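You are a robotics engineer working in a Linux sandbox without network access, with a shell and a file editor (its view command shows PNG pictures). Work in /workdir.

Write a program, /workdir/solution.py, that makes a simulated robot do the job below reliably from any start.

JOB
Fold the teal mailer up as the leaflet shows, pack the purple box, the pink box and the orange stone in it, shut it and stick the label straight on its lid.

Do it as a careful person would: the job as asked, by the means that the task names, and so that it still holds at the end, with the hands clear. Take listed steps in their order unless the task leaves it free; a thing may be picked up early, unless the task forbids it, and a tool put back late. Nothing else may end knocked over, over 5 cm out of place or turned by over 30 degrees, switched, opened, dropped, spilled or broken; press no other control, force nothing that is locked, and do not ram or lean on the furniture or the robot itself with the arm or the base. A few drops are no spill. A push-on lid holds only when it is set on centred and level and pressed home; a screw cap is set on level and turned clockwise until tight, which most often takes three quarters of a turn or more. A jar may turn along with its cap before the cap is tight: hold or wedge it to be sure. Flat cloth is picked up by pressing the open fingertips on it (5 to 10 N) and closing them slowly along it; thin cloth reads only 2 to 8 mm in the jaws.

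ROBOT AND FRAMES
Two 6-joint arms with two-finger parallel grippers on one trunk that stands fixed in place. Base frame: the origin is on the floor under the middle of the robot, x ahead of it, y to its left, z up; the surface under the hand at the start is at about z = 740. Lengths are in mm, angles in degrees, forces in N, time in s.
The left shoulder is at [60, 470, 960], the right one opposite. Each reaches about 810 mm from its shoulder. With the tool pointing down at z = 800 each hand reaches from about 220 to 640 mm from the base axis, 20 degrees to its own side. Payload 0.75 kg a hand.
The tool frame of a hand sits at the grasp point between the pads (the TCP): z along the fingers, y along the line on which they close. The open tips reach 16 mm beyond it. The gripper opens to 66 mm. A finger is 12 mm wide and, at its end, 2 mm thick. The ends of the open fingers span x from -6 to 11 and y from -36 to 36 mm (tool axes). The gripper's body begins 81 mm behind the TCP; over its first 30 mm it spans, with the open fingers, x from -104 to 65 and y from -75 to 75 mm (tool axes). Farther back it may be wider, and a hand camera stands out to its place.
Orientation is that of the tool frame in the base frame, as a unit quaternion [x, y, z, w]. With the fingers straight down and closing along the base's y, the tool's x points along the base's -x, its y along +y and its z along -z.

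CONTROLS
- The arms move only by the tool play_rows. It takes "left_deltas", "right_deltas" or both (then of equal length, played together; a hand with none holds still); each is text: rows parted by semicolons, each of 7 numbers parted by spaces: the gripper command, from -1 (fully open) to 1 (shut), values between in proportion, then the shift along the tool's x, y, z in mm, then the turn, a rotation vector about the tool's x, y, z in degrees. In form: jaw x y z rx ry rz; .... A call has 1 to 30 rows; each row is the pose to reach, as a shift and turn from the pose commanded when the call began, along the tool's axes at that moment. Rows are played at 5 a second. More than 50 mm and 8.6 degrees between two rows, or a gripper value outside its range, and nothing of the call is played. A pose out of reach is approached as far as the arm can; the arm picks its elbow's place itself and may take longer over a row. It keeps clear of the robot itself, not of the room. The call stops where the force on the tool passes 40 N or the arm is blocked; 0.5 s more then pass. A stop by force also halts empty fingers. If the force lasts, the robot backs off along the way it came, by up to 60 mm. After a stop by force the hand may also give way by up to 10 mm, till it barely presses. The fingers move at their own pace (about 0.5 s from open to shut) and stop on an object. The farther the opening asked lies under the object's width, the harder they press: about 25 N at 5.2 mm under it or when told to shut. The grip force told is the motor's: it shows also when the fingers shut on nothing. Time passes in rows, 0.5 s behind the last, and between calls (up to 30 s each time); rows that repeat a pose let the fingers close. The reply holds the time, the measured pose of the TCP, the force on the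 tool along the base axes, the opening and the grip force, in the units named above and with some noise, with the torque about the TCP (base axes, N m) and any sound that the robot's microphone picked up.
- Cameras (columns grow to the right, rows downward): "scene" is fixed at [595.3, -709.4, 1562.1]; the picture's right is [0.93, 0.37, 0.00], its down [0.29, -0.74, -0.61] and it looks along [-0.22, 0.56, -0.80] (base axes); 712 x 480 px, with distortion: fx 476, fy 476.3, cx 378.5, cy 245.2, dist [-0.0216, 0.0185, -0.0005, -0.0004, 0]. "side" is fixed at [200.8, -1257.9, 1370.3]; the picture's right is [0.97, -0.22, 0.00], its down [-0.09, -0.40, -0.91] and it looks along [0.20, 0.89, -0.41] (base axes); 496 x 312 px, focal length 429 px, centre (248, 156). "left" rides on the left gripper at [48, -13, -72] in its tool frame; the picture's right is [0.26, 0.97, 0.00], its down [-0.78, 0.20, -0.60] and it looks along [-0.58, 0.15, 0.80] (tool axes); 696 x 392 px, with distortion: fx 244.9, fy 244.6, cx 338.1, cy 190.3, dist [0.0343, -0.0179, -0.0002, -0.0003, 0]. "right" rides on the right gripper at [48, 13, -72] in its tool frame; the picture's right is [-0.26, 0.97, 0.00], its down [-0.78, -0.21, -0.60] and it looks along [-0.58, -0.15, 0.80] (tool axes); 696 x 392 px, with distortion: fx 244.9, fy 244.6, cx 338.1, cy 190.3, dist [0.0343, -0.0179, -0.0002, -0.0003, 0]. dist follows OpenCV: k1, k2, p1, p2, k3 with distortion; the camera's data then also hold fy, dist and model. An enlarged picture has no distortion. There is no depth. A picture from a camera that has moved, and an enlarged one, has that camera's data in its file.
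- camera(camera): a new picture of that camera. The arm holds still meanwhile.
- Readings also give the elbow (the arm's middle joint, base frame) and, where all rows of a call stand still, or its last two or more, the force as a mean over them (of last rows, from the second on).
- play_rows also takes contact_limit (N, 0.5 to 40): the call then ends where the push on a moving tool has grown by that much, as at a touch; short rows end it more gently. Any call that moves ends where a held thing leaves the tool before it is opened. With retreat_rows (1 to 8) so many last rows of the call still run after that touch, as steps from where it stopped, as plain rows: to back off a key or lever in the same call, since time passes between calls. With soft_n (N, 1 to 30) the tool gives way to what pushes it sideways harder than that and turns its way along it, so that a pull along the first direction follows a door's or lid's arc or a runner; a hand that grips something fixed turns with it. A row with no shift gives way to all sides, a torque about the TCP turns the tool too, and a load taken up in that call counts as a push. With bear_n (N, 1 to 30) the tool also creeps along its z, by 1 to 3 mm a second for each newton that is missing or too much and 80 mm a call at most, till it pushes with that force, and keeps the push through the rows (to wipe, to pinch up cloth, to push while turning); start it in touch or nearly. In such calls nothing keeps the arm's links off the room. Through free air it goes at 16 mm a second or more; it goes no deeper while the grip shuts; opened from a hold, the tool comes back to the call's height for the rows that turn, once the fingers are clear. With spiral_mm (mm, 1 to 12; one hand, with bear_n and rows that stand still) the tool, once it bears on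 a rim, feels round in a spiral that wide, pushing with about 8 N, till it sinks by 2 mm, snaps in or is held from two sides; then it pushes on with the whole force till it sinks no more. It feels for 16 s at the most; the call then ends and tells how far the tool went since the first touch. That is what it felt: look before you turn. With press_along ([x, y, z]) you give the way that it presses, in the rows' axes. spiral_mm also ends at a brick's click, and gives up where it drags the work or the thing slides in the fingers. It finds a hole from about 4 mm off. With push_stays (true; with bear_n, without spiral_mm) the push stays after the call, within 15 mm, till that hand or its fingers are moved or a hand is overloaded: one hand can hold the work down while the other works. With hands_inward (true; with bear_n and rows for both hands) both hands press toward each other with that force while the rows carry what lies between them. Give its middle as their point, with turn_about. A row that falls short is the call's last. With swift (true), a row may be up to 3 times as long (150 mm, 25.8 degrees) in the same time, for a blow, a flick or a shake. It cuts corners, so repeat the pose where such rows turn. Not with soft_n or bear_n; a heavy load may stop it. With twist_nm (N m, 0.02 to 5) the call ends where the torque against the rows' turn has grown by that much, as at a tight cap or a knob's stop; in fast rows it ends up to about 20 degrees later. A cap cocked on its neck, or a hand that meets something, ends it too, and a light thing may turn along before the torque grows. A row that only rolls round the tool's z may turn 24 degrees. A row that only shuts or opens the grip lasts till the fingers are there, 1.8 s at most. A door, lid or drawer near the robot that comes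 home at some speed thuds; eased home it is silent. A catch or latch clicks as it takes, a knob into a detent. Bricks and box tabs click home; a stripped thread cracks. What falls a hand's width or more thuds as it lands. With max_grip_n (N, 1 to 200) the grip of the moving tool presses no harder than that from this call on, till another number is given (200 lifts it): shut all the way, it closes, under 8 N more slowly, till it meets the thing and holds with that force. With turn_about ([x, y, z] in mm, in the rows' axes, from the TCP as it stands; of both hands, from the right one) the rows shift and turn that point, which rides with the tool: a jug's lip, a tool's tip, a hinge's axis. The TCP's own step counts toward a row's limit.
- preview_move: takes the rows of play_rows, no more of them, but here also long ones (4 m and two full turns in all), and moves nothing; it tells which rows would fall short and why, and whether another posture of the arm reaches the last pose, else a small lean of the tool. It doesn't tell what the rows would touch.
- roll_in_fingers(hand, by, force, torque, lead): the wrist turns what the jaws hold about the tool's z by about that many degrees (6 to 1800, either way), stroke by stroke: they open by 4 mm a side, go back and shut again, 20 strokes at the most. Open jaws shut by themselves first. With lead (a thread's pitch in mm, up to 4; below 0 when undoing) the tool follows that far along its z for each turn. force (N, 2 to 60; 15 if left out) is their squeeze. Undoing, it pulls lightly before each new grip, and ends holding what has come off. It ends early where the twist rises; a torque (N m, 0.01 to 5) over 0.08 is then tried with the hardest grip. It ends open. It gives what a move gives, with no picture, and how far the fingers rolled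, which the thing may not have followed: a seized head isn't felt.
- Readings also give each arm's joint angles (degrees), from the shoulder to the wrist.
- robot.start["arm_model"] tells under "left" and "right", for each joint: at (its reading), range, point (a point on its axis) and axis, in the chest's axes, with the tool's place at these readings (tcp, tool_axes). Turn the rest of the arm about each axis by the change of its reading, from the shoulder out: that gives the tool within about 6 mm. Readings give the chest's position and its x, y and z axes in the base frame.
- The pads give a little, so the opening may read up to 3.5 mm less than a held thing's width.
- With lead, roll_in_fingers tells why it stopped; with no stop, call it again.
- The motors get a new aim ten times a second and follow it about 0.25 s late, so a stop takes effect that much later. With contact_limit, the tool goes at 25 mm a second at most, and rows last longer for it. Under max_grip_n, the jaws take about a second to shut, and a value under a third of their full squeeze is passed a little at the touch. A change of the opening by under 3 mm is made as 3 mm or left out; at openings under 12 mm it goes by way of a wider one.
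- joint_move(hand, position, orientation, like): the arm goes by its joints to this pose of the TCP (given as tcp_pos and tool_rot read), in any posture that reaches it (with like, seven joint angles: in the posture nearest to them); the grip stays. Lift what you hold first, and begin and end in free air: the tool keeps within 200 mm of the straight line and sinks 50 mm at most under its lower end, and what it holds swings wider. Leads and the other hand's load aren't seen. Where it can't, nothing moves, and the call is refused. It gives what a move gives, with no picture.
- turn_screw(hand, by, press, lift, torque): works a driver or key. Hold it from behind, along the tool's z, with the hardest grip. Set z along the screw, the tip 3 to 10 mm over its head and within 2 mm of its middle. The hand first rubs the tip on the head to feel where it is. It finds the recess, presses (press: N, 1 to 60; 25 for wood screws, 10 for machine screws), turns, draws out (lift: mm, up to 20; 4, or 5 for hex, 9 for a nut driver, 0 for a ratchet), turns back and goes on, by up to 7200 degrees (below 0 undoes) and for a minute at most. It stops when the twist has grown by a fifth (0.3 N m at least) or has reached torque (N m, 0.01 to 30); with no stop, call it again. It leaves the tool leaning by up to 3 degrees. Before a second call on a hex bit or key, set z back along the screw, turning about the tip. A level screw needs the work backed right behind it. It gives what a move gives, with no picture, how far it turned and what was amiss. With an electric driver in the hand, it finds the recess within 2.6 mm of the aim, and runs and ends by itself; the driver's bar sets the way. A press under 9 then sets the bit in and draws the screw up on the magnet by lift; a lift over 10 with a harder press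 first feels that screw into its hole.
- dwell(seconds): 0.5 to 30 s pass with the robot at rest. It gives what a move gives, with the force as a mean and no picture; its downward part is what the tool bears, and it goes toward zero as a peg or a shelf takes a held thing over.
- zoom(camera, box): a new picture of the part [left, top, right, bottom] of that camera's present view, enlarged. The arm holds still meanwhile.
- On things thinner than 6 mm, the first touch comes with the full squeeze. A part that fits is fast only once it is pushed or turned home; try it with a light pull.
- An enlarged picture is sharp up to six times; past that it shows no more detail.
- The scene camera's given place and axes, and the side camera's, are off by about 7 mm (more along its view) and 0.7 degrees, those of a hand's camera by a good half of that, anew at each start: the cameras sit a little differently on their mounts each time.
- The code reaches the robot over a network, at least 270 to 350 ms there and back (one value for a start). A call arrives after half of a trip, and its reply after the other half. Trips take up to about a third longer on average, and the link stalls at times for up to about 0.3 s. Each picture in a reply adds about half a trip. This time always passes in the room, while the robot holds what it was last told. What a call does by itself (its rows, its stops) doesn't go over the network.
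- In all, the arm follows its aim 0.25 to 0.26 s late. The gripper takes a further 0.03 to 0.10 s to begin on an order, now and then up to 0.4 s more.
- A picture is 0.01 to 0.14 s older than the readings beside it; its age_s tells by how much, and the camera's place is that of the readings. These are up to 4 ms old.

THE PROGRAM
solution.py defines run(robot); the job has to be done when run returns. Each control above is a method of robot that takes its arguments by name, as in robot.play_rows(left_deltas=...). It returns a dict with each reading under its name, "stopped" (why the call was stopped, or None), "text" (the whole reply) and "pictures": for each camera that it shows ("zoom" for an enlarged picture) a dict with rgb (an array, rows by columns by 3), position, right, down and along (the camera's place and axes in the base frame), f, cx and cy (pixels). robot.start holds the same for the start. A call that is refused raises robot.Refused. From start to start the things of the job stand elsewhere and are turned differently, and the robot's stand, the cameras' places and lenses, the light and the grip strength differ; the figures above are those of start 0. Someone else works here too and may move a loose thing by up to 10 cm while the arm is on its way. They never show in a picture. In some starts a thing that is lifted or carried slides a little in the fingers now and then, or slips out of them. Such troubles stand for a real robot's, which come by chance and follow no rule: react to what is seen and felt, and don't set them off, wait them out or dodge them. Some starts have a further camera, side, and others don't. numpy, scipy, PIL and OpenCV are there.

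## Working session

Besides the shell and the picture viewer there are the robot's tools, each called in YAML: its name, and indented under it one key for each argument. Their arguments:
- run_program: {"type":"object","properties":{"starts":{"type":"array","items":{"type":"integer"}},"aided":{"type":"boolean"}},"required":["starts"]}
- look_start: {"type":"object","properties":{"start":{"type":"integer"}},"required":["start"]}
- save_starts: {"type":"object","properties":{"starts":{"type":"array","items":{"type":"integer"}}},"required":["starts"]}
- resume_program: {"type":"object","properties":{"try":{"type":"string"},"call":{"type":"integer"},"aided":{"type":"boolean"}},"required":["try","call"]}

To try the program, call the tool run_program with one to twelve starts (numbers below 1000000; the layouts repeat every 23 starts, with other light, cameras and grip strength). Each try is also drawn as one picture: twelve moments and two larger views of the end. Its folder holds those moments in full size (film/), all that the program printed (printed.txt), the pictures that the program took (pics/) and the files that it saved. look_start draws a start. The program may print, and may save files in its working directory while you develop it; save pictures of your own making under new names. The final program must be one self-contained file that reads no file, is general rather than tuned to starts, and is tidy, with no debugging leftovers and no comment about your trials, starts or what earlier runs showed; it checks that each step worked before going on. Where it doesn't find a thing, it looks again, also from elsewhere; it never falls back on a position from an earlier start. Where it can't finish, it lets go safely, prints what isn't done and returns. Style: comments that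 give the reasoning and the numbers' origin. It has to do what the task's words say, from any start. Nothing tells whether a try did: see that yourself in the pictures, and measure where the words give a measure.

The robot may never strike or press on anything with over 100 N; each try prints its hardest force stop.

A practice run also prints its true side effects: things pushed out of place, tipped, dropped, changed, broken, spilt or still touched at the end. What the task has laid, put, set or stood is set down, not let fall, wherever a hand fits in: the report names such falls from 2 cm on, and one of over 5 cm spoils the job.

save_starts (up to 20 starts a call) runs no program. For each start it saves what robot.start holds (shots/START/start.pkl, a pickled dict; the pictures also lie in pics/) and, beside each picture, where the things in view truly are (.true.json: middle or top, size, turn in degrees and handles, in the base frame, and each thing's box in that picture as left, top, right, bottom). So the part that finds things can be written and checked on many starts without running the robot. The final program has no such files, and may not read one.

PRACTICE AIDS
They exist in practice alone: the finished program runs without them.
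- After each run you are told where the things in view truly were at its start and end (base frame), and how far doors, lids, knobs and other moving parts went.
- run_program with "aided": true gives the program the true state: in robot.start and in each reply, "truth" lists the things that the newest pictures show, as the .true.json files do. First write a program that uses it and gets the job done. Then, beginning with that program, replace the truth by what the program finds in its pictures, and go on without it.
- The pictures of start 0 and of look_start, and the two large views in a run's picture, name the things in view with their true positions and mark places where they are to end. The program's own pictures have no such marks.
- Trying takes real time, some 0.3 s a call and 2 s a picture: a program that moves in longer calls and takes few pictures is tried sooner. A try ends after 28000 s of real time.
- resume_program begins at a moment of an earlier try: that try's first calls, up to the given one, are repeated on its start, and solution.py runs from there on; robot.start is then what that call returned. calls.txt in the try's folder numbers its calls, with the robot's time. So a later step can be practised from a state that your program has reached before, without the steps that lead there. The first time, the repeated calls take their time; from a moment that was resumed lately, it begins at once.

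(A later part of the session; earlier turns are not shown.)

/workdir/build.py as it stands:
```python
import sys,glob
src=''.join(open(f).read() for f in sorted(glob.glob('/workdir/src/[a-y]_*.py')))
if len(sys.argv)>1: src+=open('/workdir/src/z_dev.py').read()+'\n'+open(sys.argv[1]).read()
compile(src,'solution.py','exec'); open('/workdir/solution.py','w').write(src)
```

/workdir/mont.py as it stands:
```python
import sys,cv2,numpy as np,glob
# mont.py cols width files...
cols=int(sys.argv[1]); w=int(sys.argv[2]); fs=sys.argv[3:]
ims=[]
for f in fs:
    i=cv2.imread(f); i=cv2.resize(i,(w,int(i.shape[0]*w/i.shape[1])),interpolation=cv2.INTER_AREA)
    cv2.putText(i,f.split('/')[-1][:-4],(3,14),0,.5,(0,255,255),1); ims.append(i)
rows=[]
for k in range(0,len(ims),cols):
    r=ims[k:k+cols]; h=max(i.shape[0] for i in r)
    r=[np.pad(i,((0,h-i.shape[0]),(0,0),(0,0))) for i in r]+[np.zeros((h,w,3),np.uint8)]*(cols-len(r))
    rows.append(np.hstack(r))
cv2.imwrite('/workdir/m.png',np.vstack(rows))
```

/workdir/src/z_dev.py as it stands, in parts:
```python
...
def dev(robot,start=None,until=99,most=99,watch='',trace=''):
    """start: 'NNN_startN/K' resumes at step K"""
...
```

run_program:
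  starts: [96,97,98,99,100,101]
  aided: true

```text
start 96: the program ran to its end; ended at 1686 s after 589 calls; force stops 1, the hardest at 40 N; side effects: none; picture: runs/151_start96/film.png
truly, at the start (base frame, mm): teal mailer middle [301.0, -17.0, 741.0], turned -107.0 degrees; purple box middle [244.0, 231.0, 748.0], turned 1.0 degrees; teal mailer inside top [305.0, -18.0, 743.0], turned -107.0 degrees; pink box middle [230.0, -417.0, 748.0], turned 86.0 degrees; orange stone middle [429.0, -262.0, 749.0], turned 146.0 degrees; label middle [331.0, -420.0, 815.0], turned -68.0 degrees; teal mailer front wall middle [224.0, 6.0, 741.0], turned to -0.0 degrees (shut 90.0, open 0.0); label feeder middle [365.0, -406.0, 777.0], turned -68.0 degrees; teal mailer back wall middle [380.0, -41.0, 741.0], turned to -0.0 degrees (shut 90.0, open 0.0); teal mailer left outer wall middle [337.0, 100.0, 741.0], turned to -0.0 degrees (shut 90.0, open 0.0); teal mailer right outer wall middle [266.0, -134.0, 741.0], turned to -0.0 degrees (shut 90.0, open 0.0); teal mailer left front ear middle [258.0, 114.0, 741.0], turned to -0.0 degrees (shut 90.0, open 0.0); teal mailer right front ear middle [192.0, -102.0, 741.0], turned to -0.0 degrees (shut 90.0, open 0.0); teal mailer left back ear middle [411.0, 67.0, 741.0], turned to 0.0 degrees (shut 90.0, open 0.0); teal mailer right back ear middle [345.0, -149.0, 741.0], turned to 0.0 degrees (shut 90.0, open 0.0); teal mailer left wall top middle [347.0, 131.0, 741.0], turned to 0.0 degrees (shut 90.0, open 0.0)
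truly, at the end (base frame, mm): teal mailer middle [382.0, 3.0, 741.0], turned -90.0 degrees; purple box middle [388.0, 8.0, 751.0], turned 89.0 degrees; teal mailer inside top [386.0, 3.0, 743.0], turned -90.0 degrees; pink box middle [387.0, -33.0, 767.0], turned -2.0 degrees; orange stone middle [391.0, 32.0, 768.0], turned -90.0 degrees; label middle [381.0, -15.0, 799.0], turned -90.0 degrees; label feeder middle [366.0, -407.0, 777.0], turned -67.0 degrees; mailer leaflet middle [601.0, -383.0, 873.0], turned -89.0 degrees; teal mailer left wall top middle [383.0, 94.0, 800.0], turned to 89.3 degrees (shut 90.0, open 0.0); teal mailer right wall top middle [382.0, -87.0, 800.0], turned to 89.0 degrees (shut 90.0, open 0.0); teal mailer left front ear middle [353.0, 94.0, 769.0], turned to 89.4 degrees (shut 90.0, open 0.0); teal mailer left outer wall middle [383.0, 97.0, 771.0], turned to 89.5 degrees (shut 90.0, open 0.0); teal mailer right front ear middle [352.0, -87.0, 769.0], turned to 89.4 degrees (shut 90.0, open 0.0); teal mailer right outer wall middle [382.0, -90.0, 771.0], turned to 89.5 degrees (shut 90.0, open 0.0); teal mailer left inner wall middle [383.0, 90.0, 771.0], turned to 90.0 degrees (shut 90.0, open 0.0); teal mailer left lid wing middle [384.0, 86.0, 776.0], turned to 88.9 degrees (shut 90.0, open 0.0)
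truly, parts that move: teal mailer front wall turns from 90 (shut) to 0 (open) degrees: -0 at the start, -0.8 to 128.8 on the way, 89.3 at the end; teal mailer back wall turns from 90 (shut) to 0 (open) degrees: -0 at the start, -10.4 to 92.6 on the way, 91.1 at the end; teal mailer left outer wall turns from 90 (shut) to 0 (open) degrees: -0 at the start, -0 to 90.4 on the way, 89.5 at the end; teal mailer right outer wall turns from 90 (shut) to 0 (open) degrees: -0 at the start, -0 to 90.4 on the way, 89.5 at the end; teal mailer left front ear turns from 90 (shut) to 0 (open) degrees: -0 at the start, -0 to 172 on the way, 89.4 at the end; teal mailer right front ear turns from 90 (shut) to 0 (open) degrees: -0 at the start, -0 to 168.5 on the way, 89.4 at the end; teal mailer left back ear turns from 90 (shut) to 0 (open) degrees: 0 at the start, 0 to 166.3 on the way, 89.5 at the end; teal mailer right back ear turns from 90 (shut) to 0 (open) degrees: 0 at the start, 0 to 171.4 on the way, 89.5 at the end
While laying the label on the lid: the right arm stopped short: stopped in row 14 (right hand): the force on the tool passed its limit at 40 N (the readings are from after the stop); the commanded pose is now the measured one.

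start 97: the program ran to its end; ended at 1969 s after 700 calls; force stops 0; side effects: none; picture: runs/151_start97/film.png
truly, at the start (base frame, mm): teal mailer middle [394.0, -1.0, 741.0], turned 12.0 degrees; purple box middle [337.0, 313.0, 748.0], turned 18.0 degrees; teal mailer inside top [393.0, 3.0, 743.0], turned 12.0 degrees; pink box middle [319.0, -443.0, 748.0], turned 2.0 degrees; orange stone middle [356.0, -308.0, 749.0], turned -178.0 degrees; label middle [438.0, -372.0, 815.0], turned -74.0 degrees; label feeder middle [473.0, -362.0, 777.0], turned -74.0 degrees; teal mailer back wall middle [376.0, 79.0, 741.0], turned to -0.0 degrees (shut 90.0, open 0.0); teal mailer left back ear middle [266.0, 53.0, 741.0], turned to 0.0 degrees (shut 90.0, open 0.0); teal mailer lid middle [359.0, 157.0, 741.0], turned to -0.0 degrees (shut 90.0, open 0.0); teal mailer left lid wing middle [258.0, 135.0, 741.0], turned to 0.0 degrees (shut 90.0, open 0.0); teal mailer left outer wall middle [274.0, -27.0, 741.0], turned to -0.0 degrees (shut 90.0, open 0.0); teal mailer left wall top middle [242.0, -34.0, 741.0], turned to -0.0 degrees (shut 90.0, open 0.0); teal mailer right back ear middle [486.0, 102.0, 741.0], turned to 0.0 degrees (shut 90.0, open 0.0); teal mailer front wall middle [411.0, -80.0, 741.0], turned to -0.0 degrees (shut 90.0, open 0.0); teal mailer right lid wing middle [459.0, 179.0, 741.0], turned to 0.0 degrees (shut 90.0, open 0.0)
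truly, at the end (base frame, mm): teal mailer middle [385.0, 6.0, 741.0], turned -87.0 degrees; purple box middle [394.0, 2.0, 751.0], turned 93.0 degrees; teal mailer inside top [389.0, 6.0, 743.0], turned -87.0 degrees; pink box middle [394.0, -29.0, 767.0], turned -179.0 degrees; orange stone middle [390.0, 32.0, 768.0], turned -91.0 degrees; label middle [386.0, -18.0, 799.0], turned -89.0 degrees; label feeder middle [473.0, -362.0, 777.0], turned -73.0 degrees; teal mailer left wall top middle [380.0, 96.0, 800.0], turned to 89.0 degrees (shut 90.0, open 0.0); teal mailer right wall top middle [390.0, -84.0, 800.0], turned to 88.6 degrees (shut 90.0, open 0.0); teal mailer left front ear middle [350.0, 94.0, 769.0], turned to 89.4 degrees (shut 90.0, open 0.0); teal mailer left outer wall middle [380.0, 100.0, 771.0], turned to 89.5 degrees (shut 90.0, open 0.0); teal mailer left inner wall middle [380.0, 92.0, 771.0], turned to 90.3 degrees (shut 90.0, open 0.0); teal mailer left lid wing middle [381.0, 88.0, 776.0], turned to 89.6 degrees (shut 90.0, open 0.0); teal mailer right front ear middle [360.0, -86.0, 769.0], turned to 89.4 degrees (shut 90.0, open 0.0); teal mailer left back ear middle [409.0, 98.0, 769.0], turned to 89.5 degrees (shut 90.0, open 0.0); teal mailer right outer wall middle [391.0, -87.0, 771.0], turned to 89.5 degrees (shut 90.0, open 0.0)
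truly, parts that move: teal mailer back wall turns from 90 (shut) to 0 (open) degrees: -0 at the start, -0.2 to 92.6 on the way, 91.1 at the end; teal mailer left back ear turns from 90 (shut) to 0 (open) degrees: 0 at the start, 0 to 167.3 on the way, 89.5 at the end; teal mailer lid turns from 90 (shut) to 0 (open) degrees: -0 at the start, -1.5 to 91.5 on the way, 91.5 at the end; teal mailer left lid wing turns from 90 (shut) to 0 (open) degrees: 0 at the start, 0 to 171.4 on the way, 89.6 at the end; teal mailer left outer wall turns from 90 (shut) to 0 (open) degrees: -0 at the start, -0.1 to 90.4 on the way, 89.5 at the end; teal mailer left wall top turns from 90 (shut) to 0 (open) degrees: -0 at the start, -0 to 99 on the way, 89 at the end; teal mailer right back ear turns from 90 (shut) to 0 (open) degrees: 0 at the start, 0 to 172 on the way, 89.5 at the end; teal mailer front wall turns from 90 (shut) to 0 (open) degrees: -0 at the start, -0 to 131 on the way, 89.3 at the end
While folding the front: the front has not stayed up.
While folding the front: the front has not stayed up.
While folding the front: the front has not stayed up.

start 98: the program ran to its end; ended at 1714 s after 608 calls; force stops 0; side effects: none; picture: runs/151_start98/film.png
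truly, at the start (base frame, mm): teal mailer middle [424.0, 191.0, 741.0], turned -52.0 degrees; purple box middle [380.0, 442.0, 748.0], turned -11.0 degrees; teal mailer inside top [427.0, 193.0, 743.0], turned -52.0 degrees; pink box middle [350.0, -108.0, 748.0], turned -104.0 degrees; orange stone middle [436.0, -104.0, 749.0], turned -16.0 degrees; label middle [427.0, -298.0, 815.0], turned -99.0 degrees; teal mailer right front ear middle [431.0, 53.0, 741.0], turned to -0.0 degrees (shut 90.0, open 0.0); teal mailer left lid wing middle [487.0, 372.0, 741.0], turned to 0.0 degrees (shut 90.0, open 0.0); teal mailer left back ear middle [417.0, 329.0, 741.0], turned to 0.0 degrees (shut 90.0, open 0.0); teal mailer front wall middle [360.0, 141.0, 741.0], turned to -0.0 degrees (shut 90.0, open 0.0); teal mailer lid middle [550.0, 291.0, 741.0], turned to -0.0 degrees (shut 90.0, open 0.0); teal mailer back wall middle [488.0, 242.0, 741.0], turned to -0.0 degrees (shut 90.0, open 0.0); teal mailer left outer wall middle [348.0, 287.0, 741.0], turned to -0.0 degrees (shut 90.0, open 0.0); teal mailer left wall top middle [328.0, 312.0, 741.0], turned to 0.0 degrees (shut 90.0, open 0.0); teal mailer left inner wall middle [308.0, 337.0, 741.0], turned to 0.0 degrees (shut 90.0, open 0.0); teal mailer tuck flap middle [610.0, 338.0, 741.0], turned to -0.0 degrees (shut 90.0, open 0.0)
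truly, at the end (base frame, mm): teal mailer middle [384.0, -7.0, 741.0], turned -92.0 degrees; purple box middle [389.0, -2.0, 751.0], turned -91.0 degrees; teal mailer inside top [388.0, -7.0, 743.0], turned -92.0 degrees; pink box middle [384.0, -40.0, 767.0], turned 179.0 degrees; orange stone middle [387.0, 24.0, 768.0], turned 90.0 degrees; label middle [384.0, -27.0, 799.0], turned -92.0 degrees; label feeder middle [463.0, -304.0, 777.0], turned -99.0 degrees; teal mailer right wall top middle [382.0, -97.0, 799.0], turned to 92.3 degrees (shut 90.0, open 0.0); teal mailer left wall top middle [386.0, 83.0, 799.0], turned to 90.8 degrees (shut 90.0, open 0.0); teal mailer right front ear middle [352.0, -96.0, 769.0], turned to 89.5 degrees (shut 90.0, open 0.0); teal mailer right outer wall middle [382.0, -101.0, 771.0], turned to 89.6 degrees (shut 90.0, open 0.0); teal mailer right inner wall middle [382.0, -94.0, 771.0], turned to 87.6 degrees (shut 90.0, open 0.0); teal mailer right lid wing middle [383.0, -90.0, 776.0], turned to 88.2 degrees (shut 90.0, open 0.0); teal mailer left front ear middle [357.0, 84.0, 769.0], turned to 89.4 degrees (shut 90.0, open 0.0); teal mailer left outer wall middle [387.0, 86.0, 771.0], turned to 89.5 degrees (shut 90.0, open 0.0); teal mailer right back ear middle [411.0, -98.0, 769.0], turned to 89.5 degrees (shut 90.0, open 0.0)
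truly, parts that move: teal mailer right front ear turns from 90 (shut) to 0 (open) degrees: -0 at the start, -0 to 171.1 on the way, 89.5 at the end; teal mailer left lid wing turns from 90 (shut) to 0 (open) degrees: 0 at the start, 0 to 172 on the way, 90 at the end; teal mailer left back ear turns from 90 (shut) to 0 (open) degrees: 0 at the start, 0 to 171.7 on the way, 89.5 at the end; teal mailer front wall turns from 90 (shut) to 0 (open) degrees: -0 at the start, -0 to 131.3 on the way, 89.3 at the end; teal mailer lid turns from 90 (shut) to 0 (open) degrees: -0 at the start, -1.7 to 91.5 on the way, 91.5 at the end; teal mailer back wall turns from 90 (shut) to 0 (open) degrees: -0 at the start, -0.1 to 92.6 on the way, 91.1 at the end; teal mailer left outer wall turns from 90 (shut) to 0 (open) degrees: -0 at the start, -0 to 90.4 on the way, 89.5 at the end; teal mailer left wall top turns from 90 (shut) to 0 (open) degrees: 0 at the start, 0 to 95.4 on the way, 90.8 at the end

start 99: the program ran to its end; ended at 1571 s after 560 calls; force stops 0; side effects: none; picture: runs/151_start99/film.png
truly, at the start (base frame, mm): teal mailer middle [303.0, 18.0, 741.0], turned -108.0 degrees; purple box middle [400.0, 328.0, 748.0], turned -10.0 degrees; teal mailer inside top [307.0, 16.0, 743.0], turned -108.0 degrees; pink box middle [293.0, -352.0, 748.0], turned -120.0 degrees; orange stone middle [288.0, -235.0, 749.0], turned 48.0 degrees; label middle [408.0, -267.0, 815.0], turned -109.0 degrees; teal mailer back wall middle [381.0, -8.0, 741.0], turned to -0.0 degrees (shut 90.0, open 0.0); teal mailer left back ear middle [414.0, 100.0, 741.0], turned to 0.0 degrees (shut 90.0, open 0.0); teal mailer left outer wall middle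 [341.0, 134.0, 741.0], turned to -0.0 degrees (shut 90.0, open 0.0); teal mailer front wall middle [226.0, 43.0, 741.0], turned to -0.0 degrees (shut 90.0, open 0.0); teal mailer lid middle [457.0, -32.0, 741.0], turned to -0.0 degrees (shut 90.0, open 0.0); teal mailer left wall top middle [351.0, 165.0, 741.0], turned to 0.0 degrees (shut 90.0, open 0.0); teal mailer left front ear middle [262.0, 150.0, 741.0], turned to -0.0 degrees (shut 90.0, open 0.0); teal mailer left lid wing middle [489.0, 66.0, 741.0], turned to 0.0 degrees (shut 90.0, open 0.0); teal mailer right back ear middle [345.0, -114.0, 741.0], turned to 0.0 degrees (shut 90.0, open 0.0); teal mailer right outer wall middle [265.0, -99.0, 741.0], turned to -0.0 degrees (shut 90.0, open 0.0)
truly, at the end (base frame, mm): teal mailer middle [375.0, 11.0, 741.0], turned -90.0 degrees; purple box middle [383.0, 4.0, 751.0], turned -90.0 degrees; teal mailer inside top [379.0, 11.0, 743.0], turned -90.0 degrees; pink box middle [381.0, -26.0, 767.0], turned -1.0 degrees; orange stone middle [383.0, 38.0, 768.0], turned -90.0 degrees; label middle [375.0, -6.0, 799.0], turned -91.0 degrees; label feeder middle [443.0, -280.0, 777.0], turned -109.0 degrees; teal mailer left wall top middle [375.0, 101.0, 799.0], turned to 94.1 degrees (shut 90.0, open 0.0); teal mailer left front ear middle [345.0, 101.0, 769.0], turned to 89.5 degrees (shut 90.0, open 0.0); teal mailer left outer wall middle [375.0, 104.0, 771.0], turned to 89.5 degrees (shut 90.0, open 0.0); teal mailer right wall top middle [376.0, -80.0, 800.0], turned to 89.6 degrees (shut 90.0, open 0.0); teal mailer left inner wall middle [375.0, 97.0, 771.0], turned to 85.2 degrees (shut 90.0, open 0.0); teal mailer left lid wing middle [376.0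, 93.0, 776.0], turned to 89.3 degrees (shut 90.0, open 0.0); teal mailer left back ear middle [404.0, 101.0, 769.0], turned to 89.5 degrees (shut 90.0, open 0.0); teal mailer right front ear middle [346.0, -79.0, 769.0], turned to 89.4 degrees (shut 90.0, open 0.0); teal mailer right outer wall middle [376.0, -83.0, 771.0], turned to 89.5 degrees (shut 90.0, open 0.0)
truly, parts that move: teal mailer back wall turns from 90 (shut) to 0 (open) degrees: -0 at the start, -10.3 to 92.6 on the way, 91.1 at the end; teal mailer left back ear turns from 90 (shut) to 0 (open) degrees: 0 at the start, 0 to 168.7 on the way, 89.5 at the end; teal mailer left outer wall turns from 90 (shut) to 0 (open) degrees: -0 at the start, -0 to 90.4 on the way, 89.5 at the end; teal mailer front wall turns from 90 (shut) to 0 (open) degrees: -0 at the start, -1 to 134.8 on the way, 89.3 at the end; teal mailer lid turns from 90 (shut) to 0 (open) degrees: -0 at the start, -1.5 to 91.5 on the way, 91.5 at the end; teal mailer left wall top turns from 90 (shut) to 0 (open) degrees: 0 at the start, -1.9 to 98.8 on the way, 94.1 at the end; teal mailer left front ear turns from 90 (shut) to 0 (open) degrees: -0 at the start, -1.4 to 172 on the way, 89.5 at the end; teal mailer left lid wing turns from 90 (shut) to 0 (open) degrees: 0 at the start, 0 to 170.8 on the way, 89.3 at the end

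start 100: the program ran to its end; ended at 1637 s after 576 calls; force stops 0; side effects: none; picture: runs/151_start100/film.png
truly, at the start (base frame, mm): teal mailer middle [323.0, 133.0, 741.0], turned -91.0 degrees; purple box middle [458.0, 416.0, 748.0], turned 160.0 degrees; teal mailer inside top [327.0, 133.0, 743.0], turned -91.0 degrees; pink box middle [297.0, -286.0, 748.0], turned -3.0 degrees; orange stone middle [535.0, -92.0, 749.0], turned 90.0 degrees; label middle [421.0, -211.0, 815.0], turned -90.0 degrees; teal mailer right inner wall middle [320.0, -53.0, 741.0], turned to 0.0 degrees (shut 90.0, open 0.0); teal mailer right wall top middle [321.0, -21.0, 741.0], turned to 0.0 degrees (shut 90.0, open 0.0); teal mailer right outer wall middle [321.0, 11.0, 741.0], turned to -0.0 degrees (shut 90.0, open 0.0); teal mailer right back ear middle [402.0, 19.0, 741.0], turned to 0.0 degrees (shut 90.0, open 0.0); label feeder middle [458.0, -211.0, 777.0], turned -90.0 degrees; teal mailer right front ear middle [241.0, 22.0, 741.0], turned to -0.0 degrees (shut 90.0, open 0.0); teal mailer right lid wing middle [484.0, 28.0, 741.0], turned to 0.0 degrees (shut 90.0, open 0.0); teal mailer front wall middle [242.0, 135.0, 741.0], turned to -0.0 degrees (shut 90.0, open 0.0); teal mailer left outer wall middle [325.0, 256.0, 741.0], turned to -0.0 degrees (shut 90.0, open 0.0); teal mailer left front ear middle [245.0, 247.0, 741.0], turned to -0.0 degrees (shut 90.0, open 0.0)
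truly, at the end (base frame, mm): teal mailer middle [354.0, 32.0, 741.0], turned -88.0 degrees; purple box middle [364.0, 25.0, 751.0], turned 92.0 degrees; teal mailer inside top [358.0, 32.0, 743.0], turned -88.0 degrees; pink box middle [361.0, -4.0, 767.0], turned -179.0 degrees; orange stone middle [359.0, 58.0, 768.0], turned 92.0 degrees; label middle [352.0, 13.0, 799.0], turned -87.0 degrees; label feeder middle [458.0, -211.0, 777.0], turned -90.0 degrees; teal mailer left wall top middle [351.0, 122.0, 799.0], turned to 92.8 degrees (shut 90.0, open 0.0); teal mailer left outer wall middle [350.0, 126.0, 771.0], turned to 89.5 degrees (shut 90.0, open 0.0); teal mailer left front ear middle [321.0, 121.0, 769.0], turned to 89.4 degrees (shut 90.0, open 0.0); teal mailer left inner wall middle [351.0, 118.0, 771.0], turned to 86.5 degrees (shut 90.0, open 0.0); teal mailer left lid wing middle [352.0, 114.0, 776.0], turned to 90.0 degrees (shut 90.0, open 0.0); teal mailer left back ear middle [379.0, 123.0, 769.0], turned to 89.5 degrees (shut 90.0, open 0.0); teal mailer right wall top middle [357.0, -58.0, 800.0], turned to 88.8 degrees (shut 90.0, open 0.0); teal mailer right front ear middle [327.0, -59.0, 769.0], turned to 89.4 degrees (shut 90.0, open 0.0); teal mailer right outer wall middle [357.0, -61.0, 771.0], turned to 89.5 degrees (shut 90.0, open 0.0)
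truly, parts that move: teal mailer right inner wall turns from 90 (shut) to 0 (open) degrees: 0 at the start, 0 to 108 on the way, 90.5 at the end; teal mailer right wall top turns from 90 (shut) to 0 (open) degrees: 0 at the start, 0 to 98.6 on the way, 88.8 at the end; teal mailer right outer wall turns from 90 (shut) to 0 (open) degrees: -0 at the start, -3.1 to 90.4 on the way, 89.5 at the end; teal mailer right back ear turns from 90 (shut) to 0 (open) degrees: 0 at the start, 0 to 164.6 on the way, 89.5 at the end; teal mailer right front ear turns from 90 (shut) to 0 (open) degrees: -0 at the start, -1.4 to 168.3 on the way, 89.4 at the end; teal mailer right lid wing turns from 90 (shut) to 0 (open) degrees: 0 at the start, 0 to 172 on the way, 90.3 at the end; teal mailer front wall turns from 90 (shut) to 0 (open) degrees: -0 at the start, -0 to 134.7 on the way, 89.3 at the end; teal mailer left outer wall turns from 90 (shut) to 0 (open) degrees: -0 at the start, -0.1 to 90.4 on the way, 89.5 at the end

start 101: the program ran to its end; ended at 1572 s after 563 calls; force stops 0; side effects: none; picture: runs/151_start101/film.png
truly, at the start (base frame, mm): teal mailer middle [437.0, 146.0, 741.0], turned 69.0 degrees; purple box middle [372.0, 387.0, 748.0], turned 77.0 degrees; teal mailer inside top [434.0, 148.0, 743.0], turned 69.0 degrees; pink box middle [305.0, -273.0, 748.0], turned -58.0 degrees; orange stone middle [419.0, -168.0, 749.0], turned -131.0 degrees; label middle [422.0, -352.0, 815.0], turned -85.0 degrees; label feeder middle [458.0, -349.0, 777.0], turned -85.0 degrees; teal mailer left inner wall middle [371.0, -28.0, 741.0], turned to 0.0 degrees (shut 90.0, open 0.0); teal mailer left wall top middle [382.0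, 1.0, 741.0], turned to 0.0 degrees (shut 90.0, open 0.0); teal mailer left lid wing middle [249.0, 107.0, 741.0], turned to 0.0 degrees (shut 90.0, open 0.0); teal mailer left back ear middle [322.0, 69.0, 741.0], turned to 0.0 degrees (shut 90.0, open 0.0); teal mailer left outer wall middle [394.0, 32.0, 741.0], turned to -0.0 degrees (shut 90.0, open 0.0); teal mailer lid middle [286.0, 203.0, 741.0], turned to -0.0 degrees (shut 90.0, open 0.0); teal mailer left front ear middle [472.0, 12.0, 741.0], turned to -0.0 degrees (shut 90.0, open 0.0); teal mailer back wall middle [361.0, 175.0, 741.0], turned to -0.0 degrees (shut 90.0, open 0.0); teal mailer tuck flap middle [215.0, 230.0, 741.0], turned to -0.0 degrees (shut 90.0, open 0.0)
truly, at the end (base frame, mm): teal mailer middle [387.0, -6.0, 741.0], turned -90.0 degrees; purple box middle [391.0, 4.0, 751.0], turned -92.0 degrees; teal mailer inside top [391.0, -6.0, 743.0], turned -90.0 degrees; pink box middle [389.0, -41.0, 767.0], turned -1.0 degrees; orange stone middle [391.0, 25.0, 768.0], turned -92.0 degrees; label middle [386.0, -21.0, 799.0], turned -92.0 degrees; label feeder middle [455.0, -349.0, 777.0], turned -85.0 degrees; teal mailer right wall top middle [387.0, -96.0, 800.0], turned to 88.2 degrees (shut 90.0, open 0.0); teal mailer left wall top middle [388.0, 84.0, 800.0], turned to 89.3 degrees (shut 90.0, open 0.0); teal mailer right front ear middle [357.0, -96.0, 769.0], turned to 89.4 degrees (shut 90.0, open 0.0); teal mailer left front ear middle [358.0, 84.0, 769.0], turned to 89.4 degrees (shut 90.0, open 0.0); teal mailer right outer wall middle [387.0, -99.0, 771.0], turned to 89.5 degrees (shut 90.0, open 0.0); teal mailer left outer wall middle [388.0, 88.0, 771.0], turned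 to 89.5 degrees (shut 90.0, open 0.0); teal mailer right inner wall middle [387.0, -92.0, 771.0], turned to 91.1 degrees (shut 90.0, open 0.0); teal mailer right lid wing middle [388.0, -88.0, 776.0], turned to 89.6 degrees (shut 90.0, open 0.0); teal mailer left inner wall middle [388.0, 81.0, 771.0], turned to 90.0 degrees (shut 90.0, open 0.0)
truly, parts that move: teal mailer left inner wall turns from 90 (shut) to 0 (open) degrees: 0 at the start, 0 to 109.4 on the way, 90 at the end; teal mailer left wall top turns from 90 (shut) to 0 (open) degrees: 0 at the start, 0 to 98.7 on the way, 89.3 at the end; teal mailer left lid wing turns from 90 (shut) to 0 (open) degrees: 0 at the start, 0 to 169.1 on the way, 88.9 at the end; teal mailer left back ear turns from 90 (shut) to 0 (open) degrees: 0 at the start, -2.5 to 163.9 on the way, 89.5 at the end; teal mailer left outer wall turns from 90 (shut) to 0 (open) degrees: -0 at the start, -0.1 to 90.4 on the way, 89.5 at the end; teal mailer lid turns from 90 (shut) to 0 (open) degrees: -0 at the start, -1.6 to 91.5 on the way, 91.5 at the end; teal mailer left front ear turns from 90 (shut) to 0 (open) degrees: -0 at the start, -2 to 167.2 on the way, 89.4 at the end; teal mailer back wall turns from 90 (shut) to 0 (open) degrees: -0 at the start, -0 to 92.6 on the way, 91.1 at the end
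```

```bash
cd /workdir; for r in runs/151_start*; do echo "== $r"; grep "TROUBLE\|slid\|lies\|fallen\|END\|GAVE\|CRASH" $r/log.txt | cut -c1-130; done
```

```text
== runs/151_start100
    111 slid purple box 5.1 slant 0 o 26.9
    248 slid orange stone 2.7 slant 20 o 52.3
    369 slid purple box -2.5 slant 17 o 26.9
    380 lies purple box true [ 7. 10. 11.] seen [ 6.  8. 11.]
    394 slid pink box -2.9 slant 10 o 39.0
    405 lies pink box true [37.  6. 27.] seen [38.  7. 27.]
    418 slid orange stone 2.0 slant 20 o 52.3
    429 lies orange stone true [-26.   6.  28.] seen [-27.   4.  28.]
END 22 @573
== runs/151_start101
    117 slid purple box 1.5 slant 20 o 27.3
    220 slid orange stone -2.0 slant 0 o 52.1
    363 slid purple box 12.1 slant 26 o 27.0
    374 lies purple box true [-7.  7. 11.] seen [-6.  6. 11.]
    385 slid pink box 0.1 slant 20 o 39.1
    397 lies pink box true [38.  6. 27.] seen [38.  6. 27.]
    410 slid orange stone 1.5 slant 20 o 52.1
    420 lies orange stone true [-28.   8.  28.] seen [-27.   5.  28.]
END 22 @560
== runs/151_start96
    117 slid orange stone 2.0 slant 0 o 52.0
    169 slid purple box 0.0 slant 10 o 27.2
    258 slid pink box -0.1 slant 13 o 40.0
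    368 slid purple box 10.2 slant 20 o 27.2
    378 lies purple box true [-5.  7. 11.] seen [-3.  7. 11.]
    391 slid pink box 1.3 slant 10 o 39.2
    402 lies pink box true [36.  6. 27.] seen [38.  6. 27.]
    415 slid orange stone 1.3 slant 17 o 52.0
    426 lies orange stone true [-29.  10.  28.] seen [-28.   9.  28.]
  TROUBLE 507 the right arm stopped short: stopped in row 14 (right hand): the force on the tool passed its limit at 40 N (the rea
END 22 @586
== runs/151_start97
    94 slid purple box 4.8 slant 0 o 27.0
    112 slid purple box 4.8 slant 0 o 27.0
  TROUBLE 204 the front has not stayed up ['crease']
  TROUBLE 237 the front has not stayed up ['crease']
  TROUBLE 269 the front has not stayed up ['crease']
    499 slid purple box 2.7 slant 17 o 27.0
    510 lies purple box true [ 4.  8. 11.] seen [ 2.  7. 11.]
    523 slid pink box 2.7 slant 10 o 38.9
    534 lies pink box true [35.  7. 27.] seen [34.  5. 27.]
    546 slid orange stone 0.6 slant 20 o 52.2
    557 lies orange stone true [-26.   5.  28.] seen [-26.   6.  28.]
END 22 @697
== runs/151_start98
    74 slid purple box -2.0 slant 10 o 26.9
    105 slid orange stone 3.4 slant 10 o 52.4
    120 slid pink box 3.4 slant 0 o 38.8
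    399 slid purple box 6.9 slant 26 o 27.2
    409 lies purple box true [-2.  8. 11.] seen [-4.  6. 11.]
    424 slid pink box 0.6 slant 20 o 39.1
    435 lies pink box true [37.  4. 27.] seen [36.  6. 27.]
    448 slid orange stone 1.8 slant 17 o 52.4
    459 lies orange stone true [-28.   7.  28.] seen [-29.   4.  28.]
END 22 @605
== runs/151_start99
    115 slid orange stone -1.3 slant 0 o 52.2
    132 slid purple box -3.4 slant 11 o 27.1
    357 slid purple box 0.0 slant 20 o 27.1
    368 lies purple box true [ 7.  8. 11.] seen [ 7.  9. 11.]
    381 slid pink box 0.1 slant 10 o 39.0
    392 lies pink box true [37.  6. 27.] seen [37.  5. 27.]
    405 slid orange stone 1.3 slant 20 o 52.2
    415 lies orange stone true [-28.   8.  28.] seen [-28.   6.  28.]
END 22 @557
```

```bash
cd /workdir; sed -n '/STEP 20/,$p' runs/151_start96/log.txt | cut -c1-230; echo; sed -n '/STEP 4/,/STEP 5/p' runs/151_start97/log.txt | cut -c1-150; python3 mont.py 2 600 runs/151_start96/s/*.png runs/151_start97/s/*.png
```

```text
STEP 20 @498 laying the label on the lid t=0 cpu=117
    502 label [ 0. -1.  0.] (array([-1.4, -3.5, -3. ]), np.float64(-0.5))
    502 plan bring the label 21r
  ! 505 stopped in row 14 (right hand): the force on the tool passed its limit at 40 N (the readings are from after the stop); the commanded pose is now the measured one None 
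  TROUBLE 507 the right arm stopped short: stopped in row 14 (right hand): the force on the tool passed its limit at 40 N (the readings are from after the stop); the commanded pose is now the measured one ['lay_label', 'go', 'play
    515 loc (384,4,-91) d1 e(2.2,1.0,0.0) 652:0.90 li96/91
    519 label [3. 1. 0.] (array([-0.7, -3.2, -3. ]), np.float64(0.5))
    519 plan bring the label 23r
    531 stuck [20.1 -0.5 62.6] -1.0 0.72 (383,4,-91) tray[ 1. -1.  1.]0.8 (array([22.,  0., 78.]), np.float64(-0.2))
    535 stuck [19.   2.5 62.6] 0.0 0.76 (383,4,-91) tray[ 1. -1.  1.]0.7 (array([20.,  3., 79.]), np.float64(0.7))
STEP 21 @543 pressing the label on t=1564 cpu=120
    547 loc (384,4,-91) d1 e(1.9,0.6,-0.7) 594:0.81 li99/91
    584 loc (384,4,-91) d0 e(2.0,0.5,-0.6) 605:0.82 li101/92
    586 stuck [21.5  0.  62.6] 0.5 0.91 (380,3,-90) tray[-0.  2.  1.]0.4 (array([18.,  1., 59.]), np.float64(0.4))
END 22 @586

STEP 4 @169 folding the front t=0 cpu=40
    169 carry (383,25,-91) -> (430,60,-90)
    175 hold left [-89.  80.  33.] 1.8
    181 loc (429,62,-90) d2 e(6.0,-0.8,0.8) 571:0.94 beL86/87
    181 plan fold the front infl 42r
    204 loc (440,56,-88) d12 e(5.7,-1.7,-0.1) 590:0.96 
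  TROUBLE 204 the front has not stayed up ['crease']
    214 loc (441,57,-88) d1 e(6.7,-1.4,-0.0) 569:0.94 
    214 plan fold the front 39r
    237 loc (452,52,-86) d12 e(5.1,-1.8,0.7) 585:0.95 
  TROUBLE 237 the front has not stayed up ['crease']
    246 loc (453,52,-86) d1 e(6.2,-1.8,1.0) 574:0.94 
    246 plan fold the front 40r
    269 loc (466,47,-84) d14 e(5.0,-1.0,0.3) 590:0.95 
  TROUBLE 269 the front has not stayed up ['crease']
    278 loc (467,47,-84) d1 e(5.8,-1.3,0.4) 583:0.96 
    278 plan fold the front 46r
    300 loc (475,50,-82) d9 e(5.1,-1.6,0.6) 605:0.81 fr67/66
STEP 5 @300 folding the front ear L t=0 cpu=59
```

View /workdir/m.png

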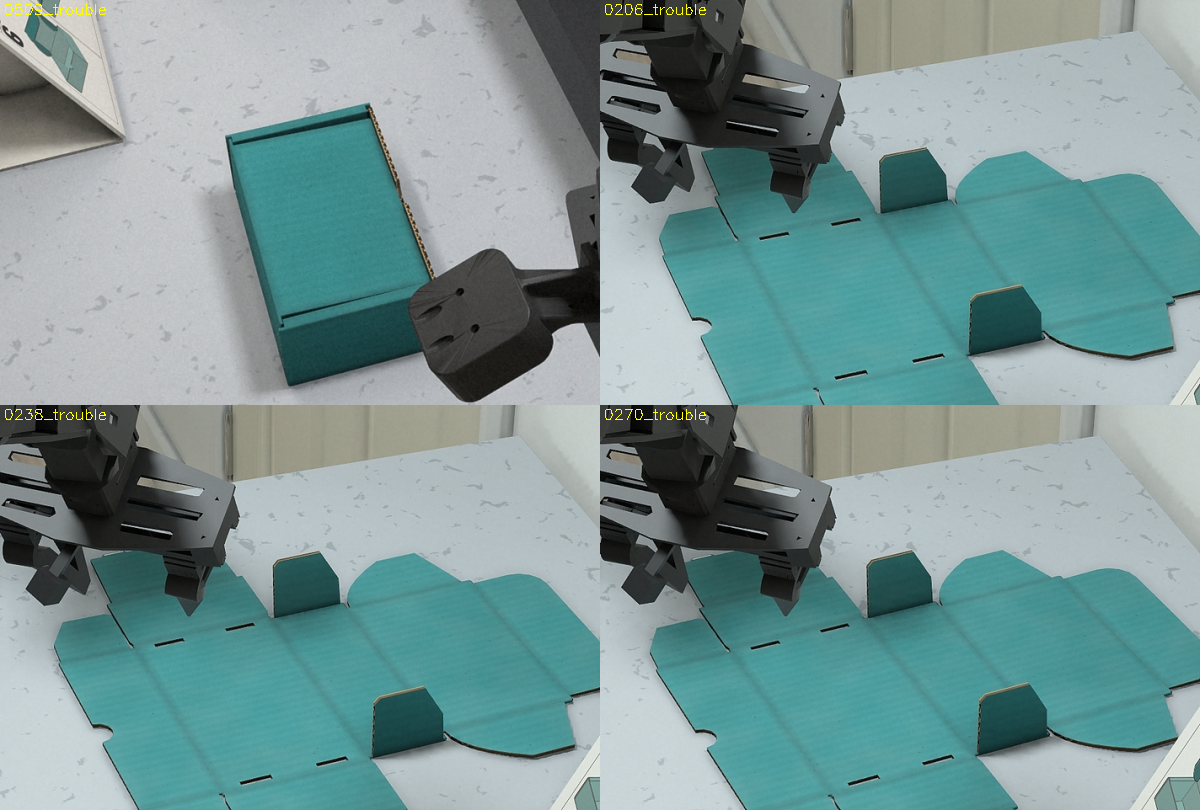

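```bash
cd /workdir; cat > x.py <<'E'
def run(robot): dev(robot,'151_start97/4',until=5,most=1,watch='hoist_under sweep press')
E
python3 build.py x.py; sed -n '500,510p' runs/151_start96/calls.txt
```

```text
500 1430.2 s play_rows
501 1434.7 s play_rows
502 1435.1 s camera
503 1441.9 s play_rows
504 1444.0 s play_rows
505 1447.7 s play_rows
506 1448.9 s joint_move
507 1450.0 s joint_move
508 1450.3 s camera
509 1450.9 s zoom
510 1454.3 s play_rows
```

resume_program:
  try: "151_start97"
  call: 169
  aided: true

```text
start 97: the program ran to its end; ended at 578 s after 46 calls; force stops 0; side effects: none; picture: runs/152_start97/film.png
truly, at the start (base frame, mm): teal mailer middle [394.0, -1.0, 741.0], turned 12.0 degrees; purple box middle [337.0, 313.0, 748.0], turned 18.0 degrees; teal mailer inside top [393.0, 3.0, 743.0], turned 12.0 degrees; pink box middle [319.0, -443.0, 748.0], turned 2.0 degrees; orange stone middle [356.0, -308.0, 749.0], turned -178.0 degrees; label middle [438.0, -372.0, 815.0], turned -74.0 degrees; label feeder middle [473.0, -362.0, 777.0], turned -74.0 degrees; teal mailer back wall middle [376.0, 79.0, 741.0], turned to -0.0 degrees (shut 90.0, open 0.0); teal mailer left back ear middle [266.0, 53.0, 741.0], turned to 0.0 degrees (shut 90.0, open 0.0); teal mailer lid middle [359.0, 157.0, 741.0], turned to -0.0 degrees (shut 90.0, open 0.0); teal mailer left lid wing middle [258.0, 135.0, 741.0], turned to 0.0 degrees (shut 90.0, open 0.0); teal mailer left outer wall middle [274.0, -27.0, 741.0], turned to -0.0 degrees (shut 90.0, open 0.0); teal mailer left wall top middle [242.0, -34.0, 741.0], turned to -0.0 degrees (shut 90.0, open 0.0); teal mailer right back ear middle [486.0, 102.0, 741.0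], turned to 0.0 degrees (shut 90.0, open 0.0); teal mailer front wall middle [411.0, -80.0, 741.0], turned to -0.0 degrees (shut 90.0, open 0.0); teal mailer right lid wing middle [459.0, 179.0, 741.0], turned to 0.0 degrees (shut 90.0, open 0.0)
truly, at the end (base frame, mm): teal mailer middle [434.0, 57.0, 742.0], turned -89.0 degrees; purple box middle [292.0, -536.0, 748.0], turned 0.0 degrees; teal mailer inside top [438.0, 57.0, 743.0], turned -89.0 degrees; pink box middle [319.0, -443.0, 748.0], turned 2.0 degrees; orange stone middle [356.0, -308.0, 749.0], turned -178.0 degrees; label middle [438.0, -372.0, 815.0], turned -74.0 degrees; teal mailer right front ear middle [356.0, -57.0, 742.0], turned to 1.3 degrees (shut 90.0, open 0.0); teal mailer left front ear middle [352.0, 169.0, 742.0], turned to 0.8 degrees (shut 90.0, open 0.0); teal mailer right outer wall middle [436.0, -65.0, 742.0], turned to 0.2 degrees (shut 90.0, open 0.0); teal mailer right wall top middle [437.0, -98.0, 742.0], turned to 1.0 degrees (shut 90.0, open 0.0); teal mailer left outer wall middle [432.0, 180.0, 742.0], turned to 0.3 degrees (shut 90.0, open 0.0); teal mailer right inner wall middle [437.0, -129.0, 743.0], turned to 0.8 degrees (shut 90.0, open 0.0); teal mailer left wall top middle [431.0, 212.0, 742.0], turned to 0.2 degrees (shut 90.0, open 0.0); teal mailer front wall middle [353.0, 56.0, 742.0], turned to 0.0 degrees (shut 90.0, open 0.0); teal mailer left inner wall middle [431.0, 244.0, 742.0], turned to 0.1 degrees (shut 90.0, open 0.0); teal mailer right back ear middle [516.0, -31.0, 764.0], turned to 90.3 degrees (shut 90.0, open 0.0)
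truly, parts that move: teal mailer back wall turns from 90 (shut) to 0 (open) degrees: -0 at the start, -0.1 to 6.2 on the way, -0 at the end; teal mailer left back ear turns from 90 (shut) to 0 (open) degrees: 0 at the start, 0 to 167.3 on the way, 86.6 at the end; teal mailer lid turns from 90 (shut) to 0 (open) degrees: -0 at the start, -0 to 1.3 on the way, 0.5 at the end; teal mailer left lid wing turns from 90 (shut) to 0 (open) degrees: 0 at the start, 0 to 1.2 on the way, 1.2 at the end; teal mailer left outer wall turns from 90 (shut) to 0 (open) degrees: -0 at the start, -0 to 1.7 on the way, 0.3 at the end; teal mailer left wall top turns from 90 (shut) to 0 (open) degrees: -0 at the start, -0 to 0.2 on the way, 0.2 at the end; teal mailer right back ear turns from 90 (shut) to 0 (open) degrees: 0 at the start, 0 to 172 on the way, 90.3 at the end; teal mailer front wall turns from 90 (shut) to 0 (open) degrees: -0 at the start, -0 to 1.6 on the way, 0 at the end
While folding the front: the front has not stayed up.
```

```bash
cd /workdir; cut -c1-170 runs/152_start97/log.txt;  python3 mont.py 3 400 runs/152_start97/s/*.png
```

```text
STEP 4 @169 folding the front t=468 cpu=1
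    169 carry (383,25,-91) -> (430,60,-90)
    175 hold left [-89.  80.  33.] 1.8
    181 loc (430,62,-90) d3 e(6.4,-1.5,0.9) 570:0.93 beL86/87
    181 plan fold the front infl 42r
    188 hoist_under3 l A [-92.   83.1  49.3] B [-90.2  83.1  49.4] lag [ 0.8 -0.6 -0.2] F [-5. -7.  0.] o 1.8 33.2
         tray[ 0. -4. 23.]-0.9 beL85
    191 hoist_under4 r A [  12.1 -119.5    7.9] B [ 30.9 -72.1  39.6] lag [0.9 0.5 0.2] F [ 3. -2.  2.] o 60.1 0.0
         tray[ 0. -4. 23.]-0.9 beL85
    193 hoist_under5 r A [ 11.8 -91.9   6.9] B [ 30.6 -44.7  39. ] lag [ 0.6  0.5 -0.6] F [ 5. -3.  3.] o 60.1 0.1
         tray[ 0. -4. 23.]-0.9 beL85
    195 hoist_under6 l A [-93.9  81.2  34.3] B [-92.1  81.2  34.4] lag [-1.1  1.2  1. ] F [ 5.  9. -2.] o 1.8 32.8
         tray[ 0. -3. 13.]0.1 ba6 beL89
    199 press3 l A [-35.8  30.6  12.2] B [-35.8  30.6  12.2] lag [-0.8 -0.4  0.2] F [-3. -5.  2.] o 0.0 25.2
         tray[6. 5. 6.]1.1 beL87
    201 press4 l A [-35.8  29.8   3.2] B [-35.8  29.8   3.2] lag [ 9.7 20.7 27.7] F [ 5.  7. 23.] o 0.0 26.1
         tray[5. 4. 1.]1.1 beL87
    203 sweep5 r A [  9.6 -92.1   6.8] B [ 28.  -44.9  39.3] lag [ -9.3 -13.7  -2.3] F [-1. -4.  2.] o 60.2 1.0
         tray[5. 4. 1.]1.1 beL87
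    205 sweep6 r A [48.8 40.9 63.2] B [29.4 -5.7 30.7] lag [ 0.7 -0.2 -0.3] F [ 5. -3.  3.] o 60.1 0.0
         tray[5. 4. 1.]1.1 beL87 beR90
    207 sweep10 r A [ 28.7 -63.3 101.6] B [ 48.4 -16.8 134.2] lag [ 1.4  0.2 -1.6] F [ 1.  1. -3.] o 60.1 0.0
         tray[5. 4. 1.]1.1 beL87 beR90
    214 loc (439,56,-89) d11 e(5.2,-1.2,0.3) 589:0.96 
  TROUBLE 214 the front has not stayed up ['crease']
```

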